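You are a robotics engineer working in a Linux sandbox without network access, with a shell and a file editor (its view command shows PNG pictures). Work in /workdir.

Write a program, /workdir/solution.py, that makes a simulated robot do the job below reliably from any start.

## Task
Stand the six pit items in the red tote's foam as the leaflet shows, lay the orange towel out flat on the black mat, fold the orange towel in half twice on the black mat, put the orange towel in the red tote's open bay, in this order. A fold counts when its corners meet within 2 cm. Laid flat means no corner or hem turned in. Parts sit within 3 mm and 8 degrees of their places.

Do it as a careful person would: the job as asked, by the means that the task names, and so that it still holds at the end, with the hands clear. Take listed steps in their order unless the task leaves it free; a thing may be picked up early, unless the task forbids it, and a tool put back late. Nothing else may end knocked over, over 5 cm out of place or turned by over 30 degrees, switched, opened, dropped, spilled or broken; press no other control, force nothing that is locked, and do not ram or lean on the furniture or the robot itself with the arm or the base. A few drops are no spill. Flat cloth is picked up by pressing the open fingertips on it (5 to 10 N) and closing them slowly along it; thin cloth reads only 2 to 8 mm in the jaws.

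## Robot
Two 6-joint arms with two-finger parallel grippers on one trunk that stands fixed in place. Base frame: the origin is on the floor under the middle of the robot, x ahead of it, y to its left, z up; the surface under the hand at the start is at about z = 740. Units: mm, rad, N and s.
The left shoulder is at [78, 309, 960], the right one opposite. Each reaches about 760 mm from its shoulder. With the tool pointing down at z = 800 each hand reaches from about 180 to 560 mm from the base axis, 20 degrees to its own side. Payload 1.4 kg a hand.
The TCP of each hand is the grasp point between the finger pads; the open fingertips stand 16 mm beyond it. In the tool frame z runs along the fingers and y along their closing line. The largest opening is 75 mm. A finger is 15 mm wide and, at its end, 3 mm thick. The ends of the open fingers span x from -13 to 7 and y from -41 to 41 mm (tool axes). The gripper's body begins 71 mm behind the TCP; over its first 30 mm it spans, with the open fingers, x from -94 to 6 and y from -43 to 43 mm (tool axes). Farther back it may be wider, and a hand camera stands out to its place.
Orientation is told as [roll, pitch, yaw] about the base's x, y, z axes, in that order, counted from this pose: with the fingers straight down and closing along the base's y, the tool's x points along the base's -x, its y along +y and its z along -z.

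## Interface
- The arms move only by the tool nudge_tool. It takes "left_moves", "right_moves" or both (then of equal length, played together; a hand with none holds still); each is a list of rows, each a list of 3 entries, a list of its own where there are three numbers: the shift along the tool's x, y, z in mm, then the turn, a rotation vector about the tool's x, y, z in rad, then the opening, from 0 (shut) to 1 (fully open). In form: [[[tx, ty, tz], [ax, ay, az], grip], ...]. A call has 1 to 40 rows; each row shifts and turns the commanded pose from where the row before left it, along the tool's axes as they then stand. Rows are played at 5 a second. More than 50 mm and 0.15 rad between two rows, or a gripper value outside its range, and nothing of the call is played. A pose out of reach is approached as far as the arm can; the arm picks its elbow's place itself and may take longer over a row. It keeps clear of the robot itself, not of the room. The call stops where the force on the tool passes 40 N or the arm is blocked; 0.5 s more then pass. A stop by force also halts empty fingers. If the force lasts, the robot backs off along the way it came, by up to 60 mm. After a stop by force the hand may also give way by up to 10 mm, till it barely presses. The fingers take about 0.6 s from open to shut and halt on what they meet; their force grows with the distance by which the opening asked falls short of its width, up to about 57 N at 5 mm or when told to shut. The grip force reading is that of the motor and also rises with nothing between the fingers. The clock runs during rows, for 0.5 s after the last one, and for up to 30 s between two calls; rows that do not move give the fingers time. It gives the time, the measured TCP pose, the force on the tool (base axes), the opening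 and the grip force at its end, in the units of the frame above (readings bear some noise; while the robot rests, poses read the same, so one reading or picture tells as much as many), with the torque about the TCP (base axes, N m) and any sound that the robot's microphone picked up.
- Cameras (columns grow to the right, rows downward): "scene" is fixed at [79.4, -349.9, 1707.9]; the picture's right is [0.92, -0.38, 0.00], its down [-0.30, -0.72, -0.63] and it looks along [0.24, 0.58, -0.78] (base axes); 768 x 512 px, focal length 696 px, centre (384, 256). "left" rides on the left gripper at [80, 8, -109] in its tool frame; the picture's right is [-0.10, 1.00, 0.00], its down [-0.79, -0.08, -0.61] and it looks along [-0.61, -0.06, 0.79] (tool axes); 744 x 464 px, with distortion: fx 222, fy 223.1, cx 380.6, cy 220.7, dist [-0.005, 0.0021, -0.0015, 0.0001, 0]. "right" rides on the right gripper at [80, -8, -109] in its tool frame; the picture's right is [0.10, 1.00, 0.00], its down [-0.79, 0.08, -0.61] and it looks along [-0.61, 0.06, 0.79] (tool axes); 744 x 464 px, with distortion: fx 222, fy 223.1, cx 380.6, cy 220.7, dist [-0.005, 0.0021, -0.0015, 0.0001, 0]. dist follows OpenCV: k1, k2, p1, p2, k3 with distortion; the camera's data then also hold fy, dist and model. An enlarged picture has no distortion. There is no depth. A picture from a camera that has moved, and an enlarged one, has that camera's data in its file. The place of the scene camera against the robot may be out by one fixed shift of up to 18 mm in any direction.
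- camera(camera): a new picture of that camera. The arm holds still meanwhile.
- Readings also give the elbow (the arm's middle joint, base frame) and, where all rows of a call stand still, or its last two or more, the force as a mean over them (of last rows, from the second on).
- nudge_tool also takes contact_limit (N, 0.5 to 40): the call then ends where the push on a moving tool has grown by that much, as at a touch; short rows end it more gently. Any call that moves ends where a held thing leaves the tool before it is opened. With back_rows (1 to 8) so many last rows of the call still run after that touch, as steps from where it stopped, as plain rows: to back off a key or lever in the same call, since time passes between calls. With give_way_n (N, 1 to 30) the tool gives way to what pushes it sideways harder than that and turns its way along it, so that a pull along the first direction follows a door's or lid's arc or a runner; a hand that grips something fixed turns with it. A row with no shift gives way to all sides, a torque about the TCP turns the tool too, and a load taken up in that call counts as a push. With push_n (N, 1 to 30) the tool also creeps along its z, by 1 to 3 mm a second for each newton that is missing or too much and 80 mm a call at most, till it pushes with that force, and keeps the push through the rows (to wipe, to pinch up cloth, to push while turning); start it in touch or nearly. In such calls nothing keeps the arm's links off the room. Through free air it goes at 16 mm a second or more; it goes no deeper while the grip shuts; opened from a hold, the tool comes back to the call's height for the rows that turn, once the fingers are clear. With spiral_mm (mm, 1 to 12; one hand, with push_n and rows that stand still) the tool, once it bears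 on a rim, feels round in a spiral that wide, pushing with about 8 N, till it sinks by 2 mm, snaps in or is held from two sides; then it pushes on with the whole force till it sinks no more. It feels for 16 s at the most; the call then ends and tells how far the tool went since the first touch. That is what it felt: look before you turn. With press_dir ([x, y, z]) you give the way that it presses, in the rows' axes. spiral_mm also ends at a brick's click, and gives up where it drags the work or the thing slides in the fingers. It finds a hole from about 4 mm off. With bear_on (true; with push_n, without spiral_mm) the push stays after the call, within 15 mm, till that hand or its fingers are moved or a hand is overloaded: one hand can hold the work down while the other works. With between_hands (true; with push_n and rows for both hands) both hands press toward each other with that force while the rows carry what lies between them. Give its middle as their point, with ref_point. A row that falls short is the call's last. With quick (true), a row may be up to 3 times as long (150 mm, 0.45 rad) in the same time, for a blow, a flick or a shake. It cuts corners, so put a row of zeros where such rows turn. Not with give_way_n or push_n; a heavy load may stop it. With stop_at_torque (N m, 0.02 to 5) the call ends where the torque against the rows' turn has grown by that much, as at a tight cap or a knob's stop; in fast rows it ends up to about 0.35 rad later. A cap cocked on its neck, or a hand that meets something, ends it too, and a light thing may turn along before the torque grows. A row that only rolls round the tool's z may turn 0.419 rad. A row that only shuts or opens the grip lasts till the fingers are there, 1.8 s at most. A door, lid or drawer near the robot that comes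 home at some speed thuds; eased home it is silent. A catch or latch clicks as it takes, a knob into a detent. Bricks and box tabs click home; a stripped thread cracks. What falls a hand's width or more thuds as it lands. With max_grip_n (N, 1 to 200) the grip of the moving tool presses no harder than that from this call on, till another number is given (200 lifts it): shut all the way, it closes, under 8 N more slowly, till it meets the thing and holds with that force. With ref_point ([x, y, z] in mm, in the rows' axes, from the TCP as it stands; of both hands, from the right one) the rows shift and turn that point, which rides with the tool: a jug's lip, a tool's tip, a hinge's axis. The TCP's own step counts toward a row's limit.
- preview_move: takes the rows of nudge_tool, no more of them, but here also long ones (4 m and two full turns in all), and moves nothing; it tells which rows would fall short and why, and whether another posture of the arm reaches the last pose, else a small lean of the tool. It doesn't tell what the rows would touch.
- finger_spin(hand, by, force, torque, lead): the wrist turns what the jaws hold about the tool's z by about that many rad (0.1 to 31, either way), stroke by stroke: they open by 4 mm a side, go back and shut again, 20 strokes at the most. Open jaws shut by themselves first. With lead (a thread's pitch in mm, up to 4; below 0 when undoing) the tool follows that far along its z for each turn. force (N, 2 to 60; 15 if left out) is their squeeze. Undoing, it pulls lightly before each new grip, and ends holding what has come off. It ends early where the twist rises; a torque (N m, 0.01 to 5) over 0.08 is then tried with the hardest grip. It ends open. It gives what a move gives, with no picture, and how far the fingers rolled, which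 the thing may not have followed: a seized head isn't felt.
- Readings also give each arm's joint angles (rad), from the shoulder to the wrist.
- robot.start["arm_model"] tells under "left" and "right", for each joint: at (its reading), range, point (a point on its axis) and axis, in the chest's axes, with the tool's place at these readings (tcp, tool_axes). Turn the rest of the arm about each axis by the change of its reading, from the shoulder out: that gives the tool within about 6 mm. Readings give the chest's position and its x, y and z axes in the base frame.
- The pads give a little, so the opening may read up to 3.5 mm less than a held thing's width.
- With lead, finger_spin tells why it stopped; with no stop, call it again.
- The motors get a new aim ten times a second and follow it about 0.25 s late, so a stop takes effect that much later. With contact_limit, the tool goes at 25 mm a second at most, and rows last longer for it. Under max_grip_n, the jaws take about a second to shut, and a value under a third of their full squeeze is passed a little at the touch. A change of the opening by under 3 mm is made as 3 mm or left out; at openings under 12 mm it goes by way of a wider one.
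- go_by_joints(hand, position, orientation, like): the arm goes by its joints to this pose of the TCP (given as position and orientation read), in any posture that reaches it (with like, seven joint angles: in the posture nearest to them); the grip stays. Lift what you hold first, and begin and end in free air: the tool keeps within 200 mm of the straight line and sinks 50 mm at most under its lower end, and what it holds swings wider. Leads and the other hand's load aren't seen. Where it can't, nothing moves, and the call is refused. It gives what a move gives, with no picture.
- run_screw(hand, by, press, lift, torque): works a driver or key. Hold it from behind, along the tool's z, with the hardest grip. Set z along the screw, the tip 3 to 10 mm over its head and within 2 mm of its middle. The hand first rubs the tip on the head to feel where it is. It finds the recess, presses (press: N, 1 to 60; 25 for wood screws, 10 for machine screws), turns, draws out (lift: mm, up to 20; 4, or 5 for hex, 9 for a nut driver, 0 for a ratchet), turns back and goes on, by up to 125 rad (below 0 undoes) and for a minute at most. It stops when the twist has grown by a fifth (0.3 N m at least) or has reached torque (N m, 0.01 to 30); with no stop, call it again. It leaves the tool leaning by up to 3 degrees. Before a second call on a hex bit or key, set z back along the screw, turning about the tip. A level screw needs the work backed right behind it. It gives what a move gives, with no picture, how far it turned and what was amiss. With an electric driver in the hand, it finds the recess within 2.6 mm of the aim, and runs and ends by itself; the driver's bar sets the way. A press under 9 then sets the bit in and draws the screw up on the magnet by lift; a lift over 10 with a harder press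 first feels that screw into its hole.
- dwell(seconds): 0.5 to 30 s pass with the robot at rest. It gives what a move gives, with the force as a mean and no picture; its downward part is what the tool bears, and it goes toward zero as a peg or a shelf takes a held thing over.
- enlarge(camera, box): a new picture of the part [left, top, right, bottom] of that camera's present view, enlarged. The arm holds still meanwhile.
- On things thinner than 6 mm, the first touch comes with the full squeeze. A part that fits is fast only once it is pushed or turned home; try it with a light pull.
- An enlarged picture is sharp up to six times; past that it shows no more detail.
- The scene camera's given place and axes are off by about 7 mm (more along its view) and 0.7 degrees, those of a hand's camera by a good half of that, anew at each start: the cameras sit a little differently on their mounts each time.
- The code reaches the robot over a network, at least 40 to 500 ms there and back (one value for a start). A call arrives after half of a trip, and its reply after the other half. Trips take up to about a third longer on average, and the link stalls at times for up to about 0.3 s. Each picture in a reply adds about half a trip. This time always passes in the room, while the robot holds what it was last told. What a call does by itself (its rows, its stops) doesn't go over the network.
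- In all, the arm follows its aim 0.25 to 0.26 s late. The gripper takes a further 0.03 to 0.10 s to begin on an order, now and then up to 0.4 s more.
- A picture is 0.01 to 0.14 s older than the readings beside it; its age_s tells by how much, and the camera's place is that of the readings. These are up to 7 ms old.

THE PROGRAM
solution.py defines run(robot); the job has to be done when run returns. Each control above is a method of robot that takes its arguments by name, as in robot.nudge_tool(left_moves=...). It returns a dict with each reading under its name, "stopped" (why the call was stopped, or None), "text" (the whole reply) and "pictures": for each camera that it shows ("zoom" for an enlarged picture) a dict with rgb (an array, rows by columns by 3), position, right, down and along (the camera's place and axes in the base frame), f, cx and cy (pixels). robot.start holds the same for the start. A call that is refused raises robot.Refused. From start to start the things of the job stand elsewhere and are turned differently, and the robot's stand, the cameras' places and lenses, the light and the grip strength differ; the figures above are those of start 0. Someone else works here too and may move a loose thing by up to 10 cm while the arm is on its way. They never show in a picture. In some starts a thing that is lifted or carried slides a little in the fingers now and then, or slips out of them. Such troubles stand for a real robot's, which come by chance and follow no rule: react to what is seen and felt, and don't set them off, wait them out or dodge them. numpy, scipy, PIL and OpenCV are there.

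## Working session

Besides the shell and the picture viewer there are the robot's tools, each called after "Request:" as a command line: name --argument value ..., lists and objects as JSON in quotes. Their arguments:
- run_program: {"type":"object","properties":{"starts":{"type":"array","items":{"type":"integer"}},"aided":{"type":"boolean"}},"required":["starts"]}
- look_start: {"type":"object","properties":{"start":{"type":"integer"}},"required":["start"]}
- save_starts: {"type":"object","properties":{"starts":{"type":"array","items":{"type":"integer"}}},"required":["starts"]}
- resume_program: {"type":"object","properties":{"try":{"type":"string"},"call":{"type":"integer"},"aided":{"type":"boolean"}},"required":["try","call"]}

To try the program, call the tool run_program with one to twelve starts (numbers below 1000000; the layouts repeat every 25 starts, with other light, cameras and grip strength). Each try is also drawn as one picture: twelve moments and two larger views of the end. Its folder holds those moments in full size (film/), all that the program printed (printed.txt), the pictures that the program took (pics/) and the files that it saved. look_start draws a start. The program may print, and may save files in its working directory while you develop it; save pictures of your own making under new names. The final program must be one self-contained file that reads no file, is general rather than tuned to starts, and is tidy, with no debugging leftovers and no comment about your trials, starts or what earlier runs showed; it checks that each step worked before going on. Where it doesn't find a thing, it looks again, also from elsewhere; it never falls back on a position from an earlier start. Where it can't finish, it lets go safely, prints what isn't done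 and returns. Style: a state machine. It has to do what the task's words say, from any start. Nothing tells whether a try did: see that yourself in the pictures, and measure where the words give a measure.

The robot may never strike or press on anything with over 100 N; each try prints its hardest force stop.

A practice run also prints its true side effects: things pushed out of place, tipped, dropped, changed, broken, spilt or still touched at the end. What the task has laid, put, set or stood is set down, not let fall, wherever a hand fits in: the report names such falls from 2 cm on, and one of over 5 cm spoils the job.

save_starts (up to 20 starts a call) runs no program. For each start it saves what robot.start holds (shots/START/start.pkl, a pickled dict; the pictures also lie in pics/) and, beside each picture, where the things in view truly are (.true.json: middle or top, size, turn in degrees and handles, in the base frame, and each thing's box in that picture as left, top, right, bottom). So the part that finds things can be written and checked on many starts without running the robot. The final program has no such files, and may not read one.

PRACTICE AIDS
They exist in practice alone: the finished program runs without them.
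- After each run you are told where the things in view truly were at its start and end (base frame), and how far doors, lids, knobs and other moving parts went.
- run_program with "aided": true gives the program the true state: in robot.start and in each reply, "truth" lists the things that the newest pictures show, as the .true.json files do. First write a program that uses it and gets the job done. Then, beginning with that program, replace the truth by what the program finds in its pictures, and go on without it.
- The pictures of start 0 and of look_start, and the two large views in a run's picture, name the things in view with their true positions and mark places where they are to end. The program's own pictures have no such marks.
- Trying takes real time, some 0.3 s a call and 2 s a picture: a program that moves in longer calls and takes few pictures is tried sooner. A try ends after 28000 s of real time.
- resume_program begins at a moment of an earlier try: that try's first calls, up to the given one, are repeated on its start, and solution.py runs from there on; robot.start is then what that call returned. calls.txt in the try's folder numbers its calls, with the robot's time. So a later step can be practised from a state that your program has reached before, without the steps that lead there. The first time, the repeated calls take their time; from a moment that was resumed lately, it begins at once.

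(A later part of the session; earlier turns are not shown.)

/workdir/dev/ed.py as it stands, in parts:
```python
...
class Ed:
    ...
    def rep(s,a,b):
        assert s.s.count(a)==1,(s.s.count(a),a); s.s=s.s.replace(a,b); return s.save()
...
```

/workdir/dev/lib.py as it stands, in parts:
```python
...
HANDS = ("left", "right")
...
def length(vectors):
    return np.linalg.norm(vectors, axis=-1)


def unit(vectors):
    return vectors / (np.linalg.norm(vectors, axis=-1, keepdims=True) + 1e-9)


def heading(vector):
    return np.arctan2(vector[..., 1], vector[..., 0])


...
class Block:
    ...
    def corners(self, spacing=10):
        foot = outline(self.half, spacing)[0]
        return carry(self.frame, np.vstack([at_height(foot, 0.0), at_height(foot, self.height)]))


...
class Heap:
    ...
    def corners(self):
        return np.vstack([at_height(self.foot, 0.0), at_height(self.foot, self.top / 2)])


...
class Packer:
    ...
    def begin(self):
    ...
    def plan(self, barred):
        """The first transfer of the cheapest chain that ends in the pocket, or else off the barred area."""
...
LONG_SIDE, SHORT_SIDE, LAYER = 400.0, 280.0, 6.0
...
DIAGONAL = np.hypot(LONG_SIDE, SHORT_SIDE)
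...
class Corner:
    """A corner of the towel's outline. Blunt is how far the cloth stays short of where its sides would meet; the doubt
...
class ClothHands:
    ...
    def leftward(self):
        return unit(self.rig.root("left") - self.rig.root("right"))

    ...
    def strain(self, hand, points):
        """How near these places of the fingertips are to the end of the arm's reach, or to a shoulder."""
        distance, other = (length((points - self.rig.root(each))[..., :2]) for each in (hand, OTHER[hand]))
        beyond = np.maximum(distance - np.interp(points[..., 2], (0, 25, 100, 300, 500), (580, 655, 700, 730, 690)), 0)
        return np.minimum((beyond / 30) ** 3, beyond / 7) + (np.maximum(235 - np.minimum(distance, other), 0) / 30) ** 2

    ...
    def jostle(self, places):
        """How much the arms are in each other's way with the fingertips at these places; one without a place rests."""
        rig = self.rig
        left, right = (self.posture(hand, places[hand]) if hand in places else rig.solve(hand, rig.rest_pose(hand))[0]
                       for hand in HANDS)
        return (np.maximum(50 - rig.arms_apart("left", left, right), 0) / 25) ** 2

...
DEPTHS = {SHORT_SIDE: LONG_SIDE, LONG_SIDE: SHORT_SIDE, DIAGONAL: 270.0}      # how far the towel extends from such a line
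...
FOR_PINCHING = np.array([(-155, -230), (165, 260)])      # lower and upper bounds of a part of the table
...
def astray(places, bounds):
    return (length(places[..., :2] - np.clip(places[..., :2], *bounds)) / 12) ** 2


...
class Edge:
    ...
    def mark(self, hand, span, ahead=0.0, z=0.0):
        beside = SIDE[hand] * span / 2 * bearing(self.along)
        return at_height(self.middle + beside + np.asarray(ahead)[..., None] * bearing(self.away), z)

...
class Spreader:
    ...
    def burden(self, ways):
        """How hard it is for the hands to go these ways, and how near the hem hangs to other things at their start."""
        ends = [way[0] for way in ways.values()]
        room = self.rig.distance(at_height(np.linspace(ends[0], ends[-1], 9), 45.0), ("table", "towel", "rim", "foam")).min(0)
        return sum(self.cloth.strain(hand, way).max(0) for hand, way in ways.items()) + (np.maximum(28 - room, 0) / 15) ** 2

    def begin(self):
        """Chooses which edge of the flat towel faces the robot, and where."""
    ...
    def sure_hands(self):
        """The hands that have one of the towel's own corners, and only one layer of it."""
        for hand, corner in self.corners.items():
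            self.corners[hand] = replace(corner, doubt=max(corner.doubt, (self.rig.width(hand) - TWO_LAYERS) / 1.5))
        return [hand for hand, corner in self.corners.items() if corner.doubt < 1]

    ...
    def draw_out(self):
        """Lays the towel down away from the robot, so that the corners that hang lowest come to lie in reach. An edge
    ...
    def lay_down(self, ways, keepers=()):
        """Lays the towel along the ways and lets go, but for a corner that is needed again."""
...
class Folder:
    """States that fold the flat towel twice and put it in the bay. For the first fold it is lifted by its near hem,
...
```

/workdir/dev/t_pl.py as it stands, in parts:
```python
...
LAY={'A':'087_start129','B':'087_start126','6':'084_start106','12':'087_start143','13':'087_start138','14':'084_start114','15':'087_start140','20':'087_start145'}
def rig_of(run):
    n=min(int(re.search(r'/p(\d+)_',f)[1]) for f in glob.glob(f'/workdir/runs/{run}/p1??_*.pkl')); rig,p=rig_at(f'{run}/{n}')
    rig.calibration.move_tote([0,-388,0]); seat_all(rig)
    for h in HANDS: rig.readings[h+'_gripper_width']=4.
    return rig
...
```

```bash
cd /workdir/dev; cat t_pl.py; echo ------; cat ttrace.py; echo -----; cat full.py; echo ----; cat ed.py; echo ---; cat build.py; echo; cat V; cat T
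```

```text
from off import *
import re
LAY={'A':'087_start129','B':'087_start126','6':'084_start106','12':'087_start143','13':'087_start138','14':'084_start114','15':'087_start140','20':'087_start145'}
def rig_of(run):
    n=min(int(re.search(r'/p(\d+)_',f)[1]) for f in glob.glob(f'/workdir/runs/{run}/p1??_*.pkl')); rig,p=rig_at(f'{run}/{n}')
    rig.calibration.move_tote([0,-388,0]); seat_all(rig)
    for h in HANDS: rig.readings[h+'_gripper_width']=4.
    return rig
if __name__=='__main__':
  ims=[]; uv=lambda c:(int((330-c[1])/4),int((260-c[0])/4))
  for name,run in LAY.items():
    rig=rig_of(run); F=Folder(rig); S=F.spreader; C=F.cloth; S.begin(); print(name,S.edge,S.width)
    def draw(tag,hem):
        def f(ways,keepers=()):
            im=np.full((140,215,3),200,np.uint8); cv2.rectangle(im,uv((165,230)),uv((-165,-230)),(90,90,90),-1); cv2.rectangle(im,uv((150,-258)),uv((-150,-518)),(0,0,200),1)
            cv2.line(im,uv((-195,330)),uv((-195,-530)),(0,0,0)); cv2.line(im,uv((172,40)),uv((172,-530)),(0,0,0))
            for h,w in ways.items():
                c=(255,255,0) if h=='left' else (0,0,255); s=w[0]+60*unit((w[-1]-w[0])*[1,1,0]); cv2.arrowedLine(im,uv(s),uv(w[-1]),c,2 if h in keepers else 1)
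            d=max(length((w-rig.root(h))[:,:2]).max() for h,w in ways.items())
            cv2.putText(im,f'{name} {tag} {d:.0f} {time.time()-t:.1f}s',(3,134),0,0.42,(0,0,0)); ims.append(im)
        return f
    rig.rest=lambda h:0; rig.holds=lambda h:True
    for h in HANDS:
        S.corners={h:Corner(np.zeros(2),0,doubt=0.)}; t=time.time(); S.lay_down=draw('trail',0); S.trail()
    for held,tb in((DIAGONAL,1),(SHORT_SIDE,1),(SHORT_SIDE,0),(LONG_SIDE,1),(LONG_SIDE,0)):
        S.corners={h:Corner(np.zeros(2),0,doubt=0.25) for h in HANDS}; S.held,S.turned_back=held,tb; C.span=lambda:held-65; t=time.time(); S.lay_down=draw(f'{held:.0f} tb{tb}',0); S.draw_out()
  mont(ims,7,'/tmp/m.png',1.15)
------
LIMIT=3100; VERB=0
def tw(tag=''):
    r=wtruth('orange towel')
    if r is None: return
    c,o=r; dbg('TOWEL',tag,c.astype(int).tolist(),o); return c
def film(rig,tag='',cam='scene'):
    if 'orange towel' not in SPY.truth: return
    p=rig.look(cam); return tw(tag)
def _wrapc(cls,n,after=None,before=None):
    f=getattr(cls,n)
    def g(self,*a,**k):
        if before: before(self,*a,**k)
        r=f(self,*a,**k)
        if after: after(self,r,*a,**k)
        return r
    setattr(cls,n,g)
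def _cs(c):
    r=wtruth('orange towel'); return f'({c.place[0]:.0f},{c.place[1]:.0f} {c.doubt:.1f}{"T" if r and length(r[0][:,:2]-c.place).min()<11 else ""})'
_wrapc(Spread,'__init__',lambda s,r,*a,**k:VERB and (dbg('  SPREAD area %.2f open %d'%(s.area/112000,s.open_ended.sum()),*map(_cs,s.corners)),tw()))
_wrapc(ClothHands,'take_hold',before=lambda s,h,T:dbg('  PINCH',h,T[:2,3].round(),'closing',np.degrees(heading(T[:3,1])).round(),'lean',np.degrees(np.arcsin(-T[2,0])).round(),'width',s.rig.width(h),'tips',s.tips(h).round(),'true',*_near(T[:2,3])))
_wrapc(ClothHands,'stretch',lambda s,r,*a,**k:(dbg('  SPAN',r),film(s.rig,'stretched')))
def gap(tag):
    if 'orange towel' not in SPY.truth: return
    c=wtruth('orange towel')[0]; c=c[np.lexsort((c[:,2],(c[:,1]-c[:,1].min())//200))]; g=max(length(a[:2]-b[:2]) for a in c for b in c)
    dbg('   GAP',tag,*([int(g),(c[1:]-c[0]).astype(int).tolist()] if g<150 else ['pairs',(c[1::2]-c[::2]).astype(int).tolist()]),'at',c[0])
_wrapc(ClothHands,'steer',lambda s,r,ways,*a,**k:(VERB or max(length(r[h][:3,3]-s.tips(h)) for h in ways)>25) and dbg('  steered',*[f'{h[0]} {r[h][:3,3].round()} {s.tips(h).round()} bend {np.degrees(length(s.bend[h].ravel())):.0f} w{s.rig.width(h)}' for h in ways]))
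_wrapc(ClothHands,'survey',lambda s,r,*a,**k:(dbg('  BOX %.2f'%(r.area/112000),*[np.round(x) for x in r.box(np.pi/2)[::2]],*map(_cs,r.corners)),tw(),gap('survey') if len(a)>1 else 0))
def _near(p):
    r=wtruth('orange towel')
    return [] if r is None else [(c-at_height(p,0.)).round().astype(int).tolist() for c in r[0] if length(c[:2]-p)<110]
_wrapc(Spread,'corner_like',lambda s,r,c,*a:dbg('  corner' if r is not c else '  UNSEEN corner',r.place.round(),'true-seen',*_near(r.place)))
_wrapc(Spread,'is_neat',lambda s,r,f,*a,**k:k or dbg('  NEAT',f,r,'cut',[int(length(s.rim-c.place).min()) for c in s.box_corners(0.)]))
_wrapc(ClothHands,'lay',lambda s,r,ways,*a:dbg('  LAY',*[f'{h[0]} {w[0].round()} {w[-1].round()} at {s.tips(h).round()}' for h,w in ways.items()]))
def _rs(machine,patience):
    state=machine.begin
    while state is not None and patience>0 and time.time()-SPY.t0<LIMIT:
        it=getattr(machine,'item',None)
        dbg('STATE',state.__name__,it.name if it else '',wtruth(it.name) if it else '','call',SPY.n,'real %.0f'%(time.time()-SPY.t0))
        try: state=state()
        except StepFailed as failure:
            print(f"Setback: {failure}."); state,patience=machine.recover,patience-1
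run_states=_rs
-----
def _trace(cls):
    for n,f in list(vars(cls).items()):
        if n in('begin','choose','search','hover','pick','carry_over','insert','set_down','release','draw_tote_out','finish','slide_tote_back','recover','put_aside'):
            def g(self,f=f,n=n):
                it=getattr(self,'item',None); dbg('STATE',n,it.name if it else '',wtruth(it.name) if it else ''); return f(self)
            setattr(cls,n,g)
_plan=Packer.plan
def _plan2(self,*a):
    t=time.time(); tr=_plan(self,*a); T=tr.start@tr.grasp; E=tr.end@tr.grasp
    dbg('PLAN',self.item.name,tr.hand,'lean',np.degrees(np.arcsin(-T[2,0])),np.degrees(np.arcsin(-E[2,0])),'w',tr.width,tr.into_pocket,tr.start[:3,3],tr.start[2,:3],'->',tr.end[:3,3],tr.end[2,:3],time.time()-t); return tr
Packer.plan=_plan2
_fi=fit_item
def fit_item(p,it,F,cov):
    G,fit=_fi(p,it,F,cov)
    who=sys._getframe(1).f_code.co_name
    if who not in('find_item','match') or who=='match' and cov[0,0]<0.001: dbg('    ',who,it.name,fit.matched,fit.share,np.degrees(fit.change[:3]),fit.change[3:],'mid',carry(G,np.array([[0,0,it.height/2]]))[0],'tilt',np.degrees(np.arccos(min(1,G[2,2]))),wtruth(it.name))
    return G,fit
_fd=find_item
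def find_item(p,it,tote,tipped=False,expected=None):
    c,F=_fd(p,it,tote,tipped,expected)
    if tipped: dbg('     find',it.name,c,*(() if F is None else (carry(F,np.array([[0,0,it.height/2]]))[0],F[2,:3])),wtruth(it.name))
    return c,F
_run=run
@harness
def run(robot):
    _run(robot)
----
import glob
class Ed:
    def __init__(s,n): s.f=glob.glob(f'/workdir/src/{n}_*.py')[0] if isinstance(n,int) or n.isdigit() else n; s.s=open(s.f).read()
    def rep(s,a,b):
        assert s.s.count(a)==1,(s.s.count(a),a); s.s=s.s.replace(a,b); return s.save()
    def span(s,a,z,b):
        assert s.s.count(a)==1,(s.s.count(a),a); i=s.s.index(a); j=s.s.index(z,i+1) if z else len(s.s); s.s=s.s[:i]+b+s.s[j:]; return s.save()
    def before(s,a,b): return s.rep(a,b+a)
    def save(s): open(s.f,'w').write(s.s); return s
---
import glob,sys,symtable,builtins,ast,re
parts=[open(f).read().rstrip()+'\n' for f in sorted(glob.glob('/workdir/src/*.py'))]
code='\n\n'.join(parts)
open('/workdir/dev/lib.py','w').write(code)
def check(code):
    top=symtable.symtable(code,'s','exec')
    known={s.get_name() for s in top.get_symbols() if s.is_assigned() or s.is_imported() or s.is_namespace()}|set(dir(builtins))
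    def walk(t):
        for s in t.get_symbols():
            if s.is_referenced() and (s.is_global() or t is top) and s.get_name() not in known|{'self'}: print('UNDEFINED',s.get_name(),'in',t.get_name())
        for c in t.get_children(): walk(c)
    walk(top)
    tree=ast.parse(code)
    defined=set(re.findall(r'def (\w+)',code))|set(re.findall(r'^    (\w+)(?:, (?:\w+))* ?[:=]',code,re.M))
    for n in ast.walk(tree):
        if isinstance(n,ast.Attribute) and isinstance(n.ctx,ast.Store): defined.add(n.attr)
    for n in ast.walk(tree):
        if isinstance(n,ast.Attribute) and n.attr not in defined:
            v=n.value; nm=v.id if isinstance(v,ast.Name) else v.attr if isinstance(v,ast.Attribute) else None
            if nm in('self','rig','picture','calibration','item','transfer','cloth'): print('NO ATTR',nm,n.attr,n.lineno)
if len(sys.argv)>1:
    if sys.argv[1]!='final':
        code+='\n\n'+open('/workdir/dev/harness.py').read()+''.join('\n\n'+open(f).read() for f in sys.argv[1:])
    open('/workdir/solution.py','w').write(code)
    compile(code,'solution.py','exec')
check(code)

#!/bin/bash
for s in "$@"; do echo "==== $s"; ./T $s 200 | sed -n '/STATE inspect/,$p' | grep -v "STATE inspect\|STATE choose\|^TOWEL\|steered\|PINCH\|corner \[\|NEAT\|LAY" | sed 's/ call.*//;s/STATE //' | tr '\n' ' ' | sed 's/ BOX/\n/g' | sed -E 's/ \(-?[0-9]+,-?[0-9]+ ([3-9]|[0-9][0-9])\.[0-9]\)//g' | awk '$0!=p{print} {p=$0}'| cut -c1-260; done
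#!/bin/bash
for f in /workdir/runs/$1*/log.txt; do echo "== $f"; grep -v "^ *\[\|fix \|^ *[~^]*$" $f | sed 's/, /,/g;s/\.\([] ]\)/\1/g;s/  */ /g' | awk '$0!=p{print} {p=$0}' | cut -c1-${2:-170}; done
```

```bash
cd /workdir/dev; cat > t_.py <<'E'
from t_pl import *
for name in ('B','12','15','A'):
    rig=rig_of(LAY[name]); F=Folder(rig); S=F.spreader; C=F.cloth; S.begin()
    rig.rest=lambda h:0; rig.holds=lambda h:True
    def lb(ways,costs,sequels):
        b=S.burden(ways); d=ways['left'][-1]-ways['left'][0]; ang=np.degrees(heading(-d)).round()
        for a in (0,15,30,45,60,75,90):
            best=None
            for cost,keep,places in sequels:
                crossed=np.maximum(-0.1-unit(places['left']-places['right'])@C.leftward(),0)
                st=sum(C.strain(h,p) for h,p in places.items()); as_=sum(astray(p,FOR_PINCHING) for p in places.values())
                tot=costs+b+cost+12*crossed+st+as_+1e3*(ang!=a)
                for l in tot.argsort()[:20]:
                    ch={h:w[:,l] for h,w in ways.items()}; j1=C.jostle(ch).max(); j2=C.jostle({h:p[l] for h,p in places.items()})
                    r=(tot[l]+j1+j2,keep,np.round([costs[l],b[l],12*crossed[l],st[l],as_[l],j1,j2],1),ch['left'][[0,-1]].round().tolist(),ch['right'][[0,-1]].round().tolist())
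                    if best is None or r[0]<best[0]: best=r
            print(name,a,'%.1f'%best[0],*best[1:])
    S.lay_best=lb
    S.corners={h:Corner(np.zeros(2),0,doubt=0.25) for h in HANDS}; S.held,S.turned_back=SHORT_SIDE,1; C.span=lambda:215; S.draw_out()
E
python3 t_.py 2>&1 | cut -c1-220
```

```text
B 0 8.0 ('right',) [0.5 0.1 0.5 0.1 0.  0.  5.8] [[165.0, 28.0, 395.0], [-150.0, 28.0, 70.0]] [[165.0, -178.0, 395.0], [-150.0, -178.0, 70.0]]
B 15 6.8 ('right',) [1.6 2.9 0.  0.2 0.  0.  1.1] [[136.0, 85.0, 395.0], [-168.0, 3.0, 70.0]] [[189.0, -113.0, 395.0], [-115.0, -195.0, 70.0]]
B 30 10.2 ('right',) [5.5 3.7 0.  0.  0.  0.  0. ] [[91.0, 164.0, 395.0], [-182.0, 6.0, 70.0]] [[193.0, -14.0, 395.0], [-80.0, -171.0, 70.0]]
B 45 8.7 ('right',) [4.3 3.1 0.  0.  0.4 0.  0. ] [[45.0, 145.0, 395.0], [-178.0, -78.0, 70.0]] [[190.0, -0.0, 395.0], [-33.0, -223.0, 70.0]]
B 60 4.4 ('right',) [2.9 0.5 0.  0.  0.  0.  0. ] [[-14.0, 148.0, 395.0], [-171.0, -125.0, 70.0]] [[164.0, 46.0, 395.0], [6.0, -227.0, 70.0]]
B 75 3.7 ('right',) [2.  0.3 0.  0.  0.  0.4 0. ] [[-68.0, 129.0, 395.0], [-150.0, -175.0, 70.0]] [[130.0, 76.0, 395.0], [48.0, -228.0, 70.0]]
B 90 7.2 ('right',) [3.4 0.1 0.  0.  0.  2.7 0. ] [[-148.0, 120.0, 395.0], [-148.0, -195.0, 70.0]] [[58.0, 120.0, 395.0], [57.0, -195.0, 70.0]]
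12 0 22.4 ('right',) [ 1.8  0.   0.3  5.4  0.7  0.  13.2] [[150.0, 72.0, 395.0], [-165.0, 72.0, 70.0]] [[150.0, -132.0, 395.0], [-165.0, -132.0, 70.0]]
12 15 21.1 ('right',) [ 5.9  0.9  0.  11.7  0.   0.   1.6] [[121.0, 85.0, 395.0], [-183.0, 3.0, 70.0]] [[174.0, -113.0, 395.0], [-130.0, -195.0, 70.0]]
12 30 30.2 ('right',) [12.9  4.   0.  12.3  0.   0.   0. ] [[76.0, 104.0, 395.0], [-197.0, -54.0, 70.0]] [[178.0, -74.0, 395.0], [-95.0, -231.0, 70.0]]
12 45 34.5 ('right',) [10.6 12.2  0.  10.6  0.   0.   0. ] [[30.0, 145.0, 395.0], [-193.0, -78.0, 70.0]] [[175.0, -0.0, 395.0], [-48.0, -223.0, 70.0]]
12 60 27.5 ('right',) [ 7.9 12.6  0.   5.9  0.   0.   0. ] [[-29.0, 148.0, 395.0], [-186.0, -125.0, 70.0]] [[149.0, 46.0, 395.0], [-9.0, -227.0, 70.0]]
12 75 17.8 ('right',) [ 2.7 11.8  0.   1.1  0.   1.1  0. ] [[-83.0, 129.0, 395.0], [-165.0, -175.0, 70.0]] [[115.0, 76.0, 395.0], [33.0, -228.0, 70.0]]
12 90 15.3 ('right',) [4.1 2.6 0.  0.  0.  7.6 0. ] [[-162.0, 90.0, 395.0], [-163.0, -225.0, 70.0]] [[43.0, 90.0, 395.0], [42.0, -225.0, 70.0]]
15 0 12.3 ('right',) [0.5 1.8 0.5 0.  0.  0.  8.4] [[165.0, 12.0, 395.0], [-150.0, 12.0, 70.0]] [[165.0, -192.0, 395.0], [-150.0, -192.0, 70.0]]
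15 15 8.4 ('right',) [1.7 4.3 0.  0.  0.  0.  1.4] [[136.0, 55.0, 395.0], [-168.0, -27.0, 70.0]] [[189.0, -143.0, 395.0], [-115.0, -225.0, 70.0]]
15 30 11.3 ('right',) [5.7 4.6 0.  0.  0.  0.  0. ] [[91.0, 104.0, 395.0], [-182.0, -54.0, 70.0]] [[193.0, -74.0, 395.0], [-80.0, -231.0, 70.0]]
15 45 8.7 ('right',) [4.3 3.1 0.  0.  0.4 0.  0. ] [[45.0, 145.0, 395.0], [-178.0, -78.0, 70.0]] [[190.0, -0.0, 395.0], [-33.0, -223.0, 70.0]]
15 60 4.6 ('right',) [2.9 0.7 0.  0.  0.  0.  0. ] [[-14.0, 148.0, 395.0], [-171.0, -125.0, 70.0]] [[164.0, 46.0, 395.0], [6.0, -227.0, 70.0]]
15 75 3.8 ('right',) [2.  0.8 0.  0.  0.  0.  0. ] [[-68.0, 129.0, 395.0], [-150.0, -175.0, 70.0]] [[130.0, 76.0, 395.0], [48.0, -228.0, 70.0]]
15 90 7.4 ('right',) [3.5 0.8 0.  0.  0.  2.1 0. ] [[-118.0, 90.0, 395.0], [-118.0, -225.0, 70.0]] [[88.0, 90.0, 395.0], [87.0, -225.0, 70.0]]
A 0 15.7 ('right',) [0.4 2.1 0.3 2.  0.  0.  9.8] [[165.0, 42.0, 395.0], [-150.0, 42.0, 70.0]] [[165.0, -162.0, 395.0], [-150.0, -162.0, 70.0]]
A 15 25.5 ('right',) [6.8 8.4 0.  0.  0.7 0.  8.6] [[121.0, 40.0, 395.0], [-183.0, -42.0, 70.0]] [[174.0, -158.0, 395.0], [-130.0, -240.0, 70.0]]
A 30 38.9 ('right',) [ 5.7 26.2  0.   0.   0.   0.   6. ] [[91.0, 104.0, 395.0], [-182.0, -54.0, 70.0]] [[193.0, -74.0, 395.0], [-80.0, -231.0, 70.0]]
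A 45 39.9 ('right',) [ 4.8 32.6  0.   0.   0.8  0.   0.8] [[45.0, 130.0, 395.0], [-178.0, -93.0, 70.0]] [[190.0, -15.0, 395.0], [-33.0, -238.0, 70.0]]
A 60 37.2 ('right',) [ 1.1 33.7  0.   0.   1.4  0.   0. ] [[1.0, 148.0, 395.0], [-156.0, -125.0, 70.0]] [[179.0, 46.0, 395.0], [21.0, -227.0, 70.0]]
A 75 33.8 ('right',) [ 2.  30.8  0.   0.   0.   0.   0. ] [[-68.0, 129.0, 395.0], [-150.0, -175.0, 70.0]] [[130.0, 76.0, 395.0], [48.0, -228.0, 70.0]]
A 90 33.4 ('right',) [ 3.6 28.   0.   0.   0.   0.7  0. ] [[-132.0, 90.0, 395.0], [-133.0, -225.0, 70.0]] [[72.0, 90.0, 395.0], [72.0, -225.0, 70.0]]
```

```bash
cd /workdir/dev; cat > e_.py <<'E'
from ed import Ed
e=Ed(45)
e.rep("beyond / 7)","beyond / 4)")
e.rep("self.bend[hand], self.flaps[hand] = np.zeros((2, 3))","self.bend[hand] = np.zeros(3)")
e=Ed(50)
e.rep("        return self.lay_best({hand: way}, costs, sequels)\n","        return self.lay_best(self.plans({hand: way}, costs, sequels))\n")
e.span("    def draw_out(self):","        drawn = DEPTHS",'''    def draw_out(self):
        """Lays the towel down away from the robot, so that the corners that hang lowest come to lie in reach. An edge
        of which a corner is to be kept rather goes toward the robot, if that keeps it from being turned back."""
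        sure = self.sure_hands()
        if self.turned_back and sure and self.held not in (self.width, DIAGONAL):
            return self.lay_best(self.drawings(sure, 1, 5.0) + self.drawings(sure, -1))
        return self.lay_best(self.drawings(sure, 1))

    def drawings(self, sure, onward, cost=0.0):
        span, wanted = self.cloth.span() - 10, self.held == self.width
''')
e.rep('costs = length(lines.mark("left", 0, drawn','costs = cost + length(lines.mark("left", 0, drawn')
e.span("        return self.lay_best(ways, costs, sequels or","        cloth, costs, plans =",'''        return self.plans(ways, costs, sequels or [(0.0, (), hem)])

    def plans(self, ways, costs, sequels):
        """The better ones of many ways, each with its cost and the hands that keep hold after it. A sequel has a cost,
        those hands, and where both hands will have their next corners."""
''')
e.rep('''        return self.lay_down(*min(plans, key=lambda plan: plan[0])[1:])
''','''        return plans

    def lay_best(self, plans):
        return self.lay_down(*min(plans, key=lambda plan: plan[0])[1:])
''')
E
python3 e_.py; python3 build.py; python3 t_pl.py 2>&1 | cut -c1-200; cat t_sm.py | head -40; grep -n "flaps\|\.flap(" ../src/*.py | cut -c1-170
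```

```text
A Edge(middle=array([-160.,  -30.]), away=np.float64(0.0)) 400.0
B Edge(middle=array([-155.,    0.]), away=np.float64(0.0)) 400.0
6 Edge(middle=array([-165.,  -30.]), away=np.float64(0.0)) 400.0
12 Edge(middle=array([-155.,    0.]), away=np.float64(0.0)) 400.0
13 Edge(middle=array([ -25., -235.]), away=np.float64(1.5707963267948966)) 280.0
14 Edge(middle=array([-155.,    0.]), away=np.float64(0.0)) 400.0
15 Edge(middle=array([-155.,    0.]), away=np.float64(0.0)) 400.0
20 Edge(middle=array([ -25., -195.]), away=np.float64(1.5707963267948966)) 280.0
from off import *
import glob
rig,p=rig_at('081_start93/343'); F=Folder(rig); C=F.cloth
p.orange=towel_pixels(p)
s=Spread([p]); print(s.share,s.is_neat(0),s.handles())
rig,p=rig_at('083_start107/192'); p.orange=towel_pixels(p); s=Spread([p]); print(s.share,s.is_neat(0),len(s.handles()))
F=Folder(rig); C=F.cloth; F.begin(); F.spreader.spread=s; print(F.spreader.choose())
C.poise=lambda *a:0
n=[0]
def play(aims,op=None,**k):
    n[0]+=1; print(len(aims['left']),op and np.round(op['left'])); rig.readings['left_gripper_width']=[0,30,4][n[0]]
    return 'the held thing left the tool' if n[0]==1 else None
rig.play=play
print(C.pinch_at('left',np.eye(4)))
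../src/45_cloth.py:195:        self.flaps = dict.fromkeys(HANDS, np.zeros(3))
../src/45_cloth.py:205:        return self.wanted[hand][:2, :3] @ self.flaps[hand]
../src/45_cloth.py:332:                self.flaps[hand] = flap + [0, np.copysign(PLEAT, flap[1]), 0]
../src/45_cloth.py:447:        self.slip_off({hand: heading(self.wanted[hand][:3, 1] * self.flaps[hand][1]) for hand in hands}, SMOOTH_OUT)
../src/50_towel.py:244:        laid = {hand: replace(corner, place=cloth.tips(hand)[:2] + cloth.flap(hand), doubt=corner.doubt + 0.25)
../src/55_folding.py:46:        span = LONG_SIDE - sum(abs(self.cloth.flap(hand)[1]) for hand in HANDS) - 4
../src/55_folding.py:58:        return at_height(mate.place + [short - self.cloth.flap(hand)[0], PRE_SHEAR - SIDE[hand] * self.inset], z)
../src/55_folding.py:66:                place = cloth.wanted[hand][:2, 3] + [cloth.flap(hand)[0] - 75, SIDE[hand] * self.inset - PRE_SHEAR]
```

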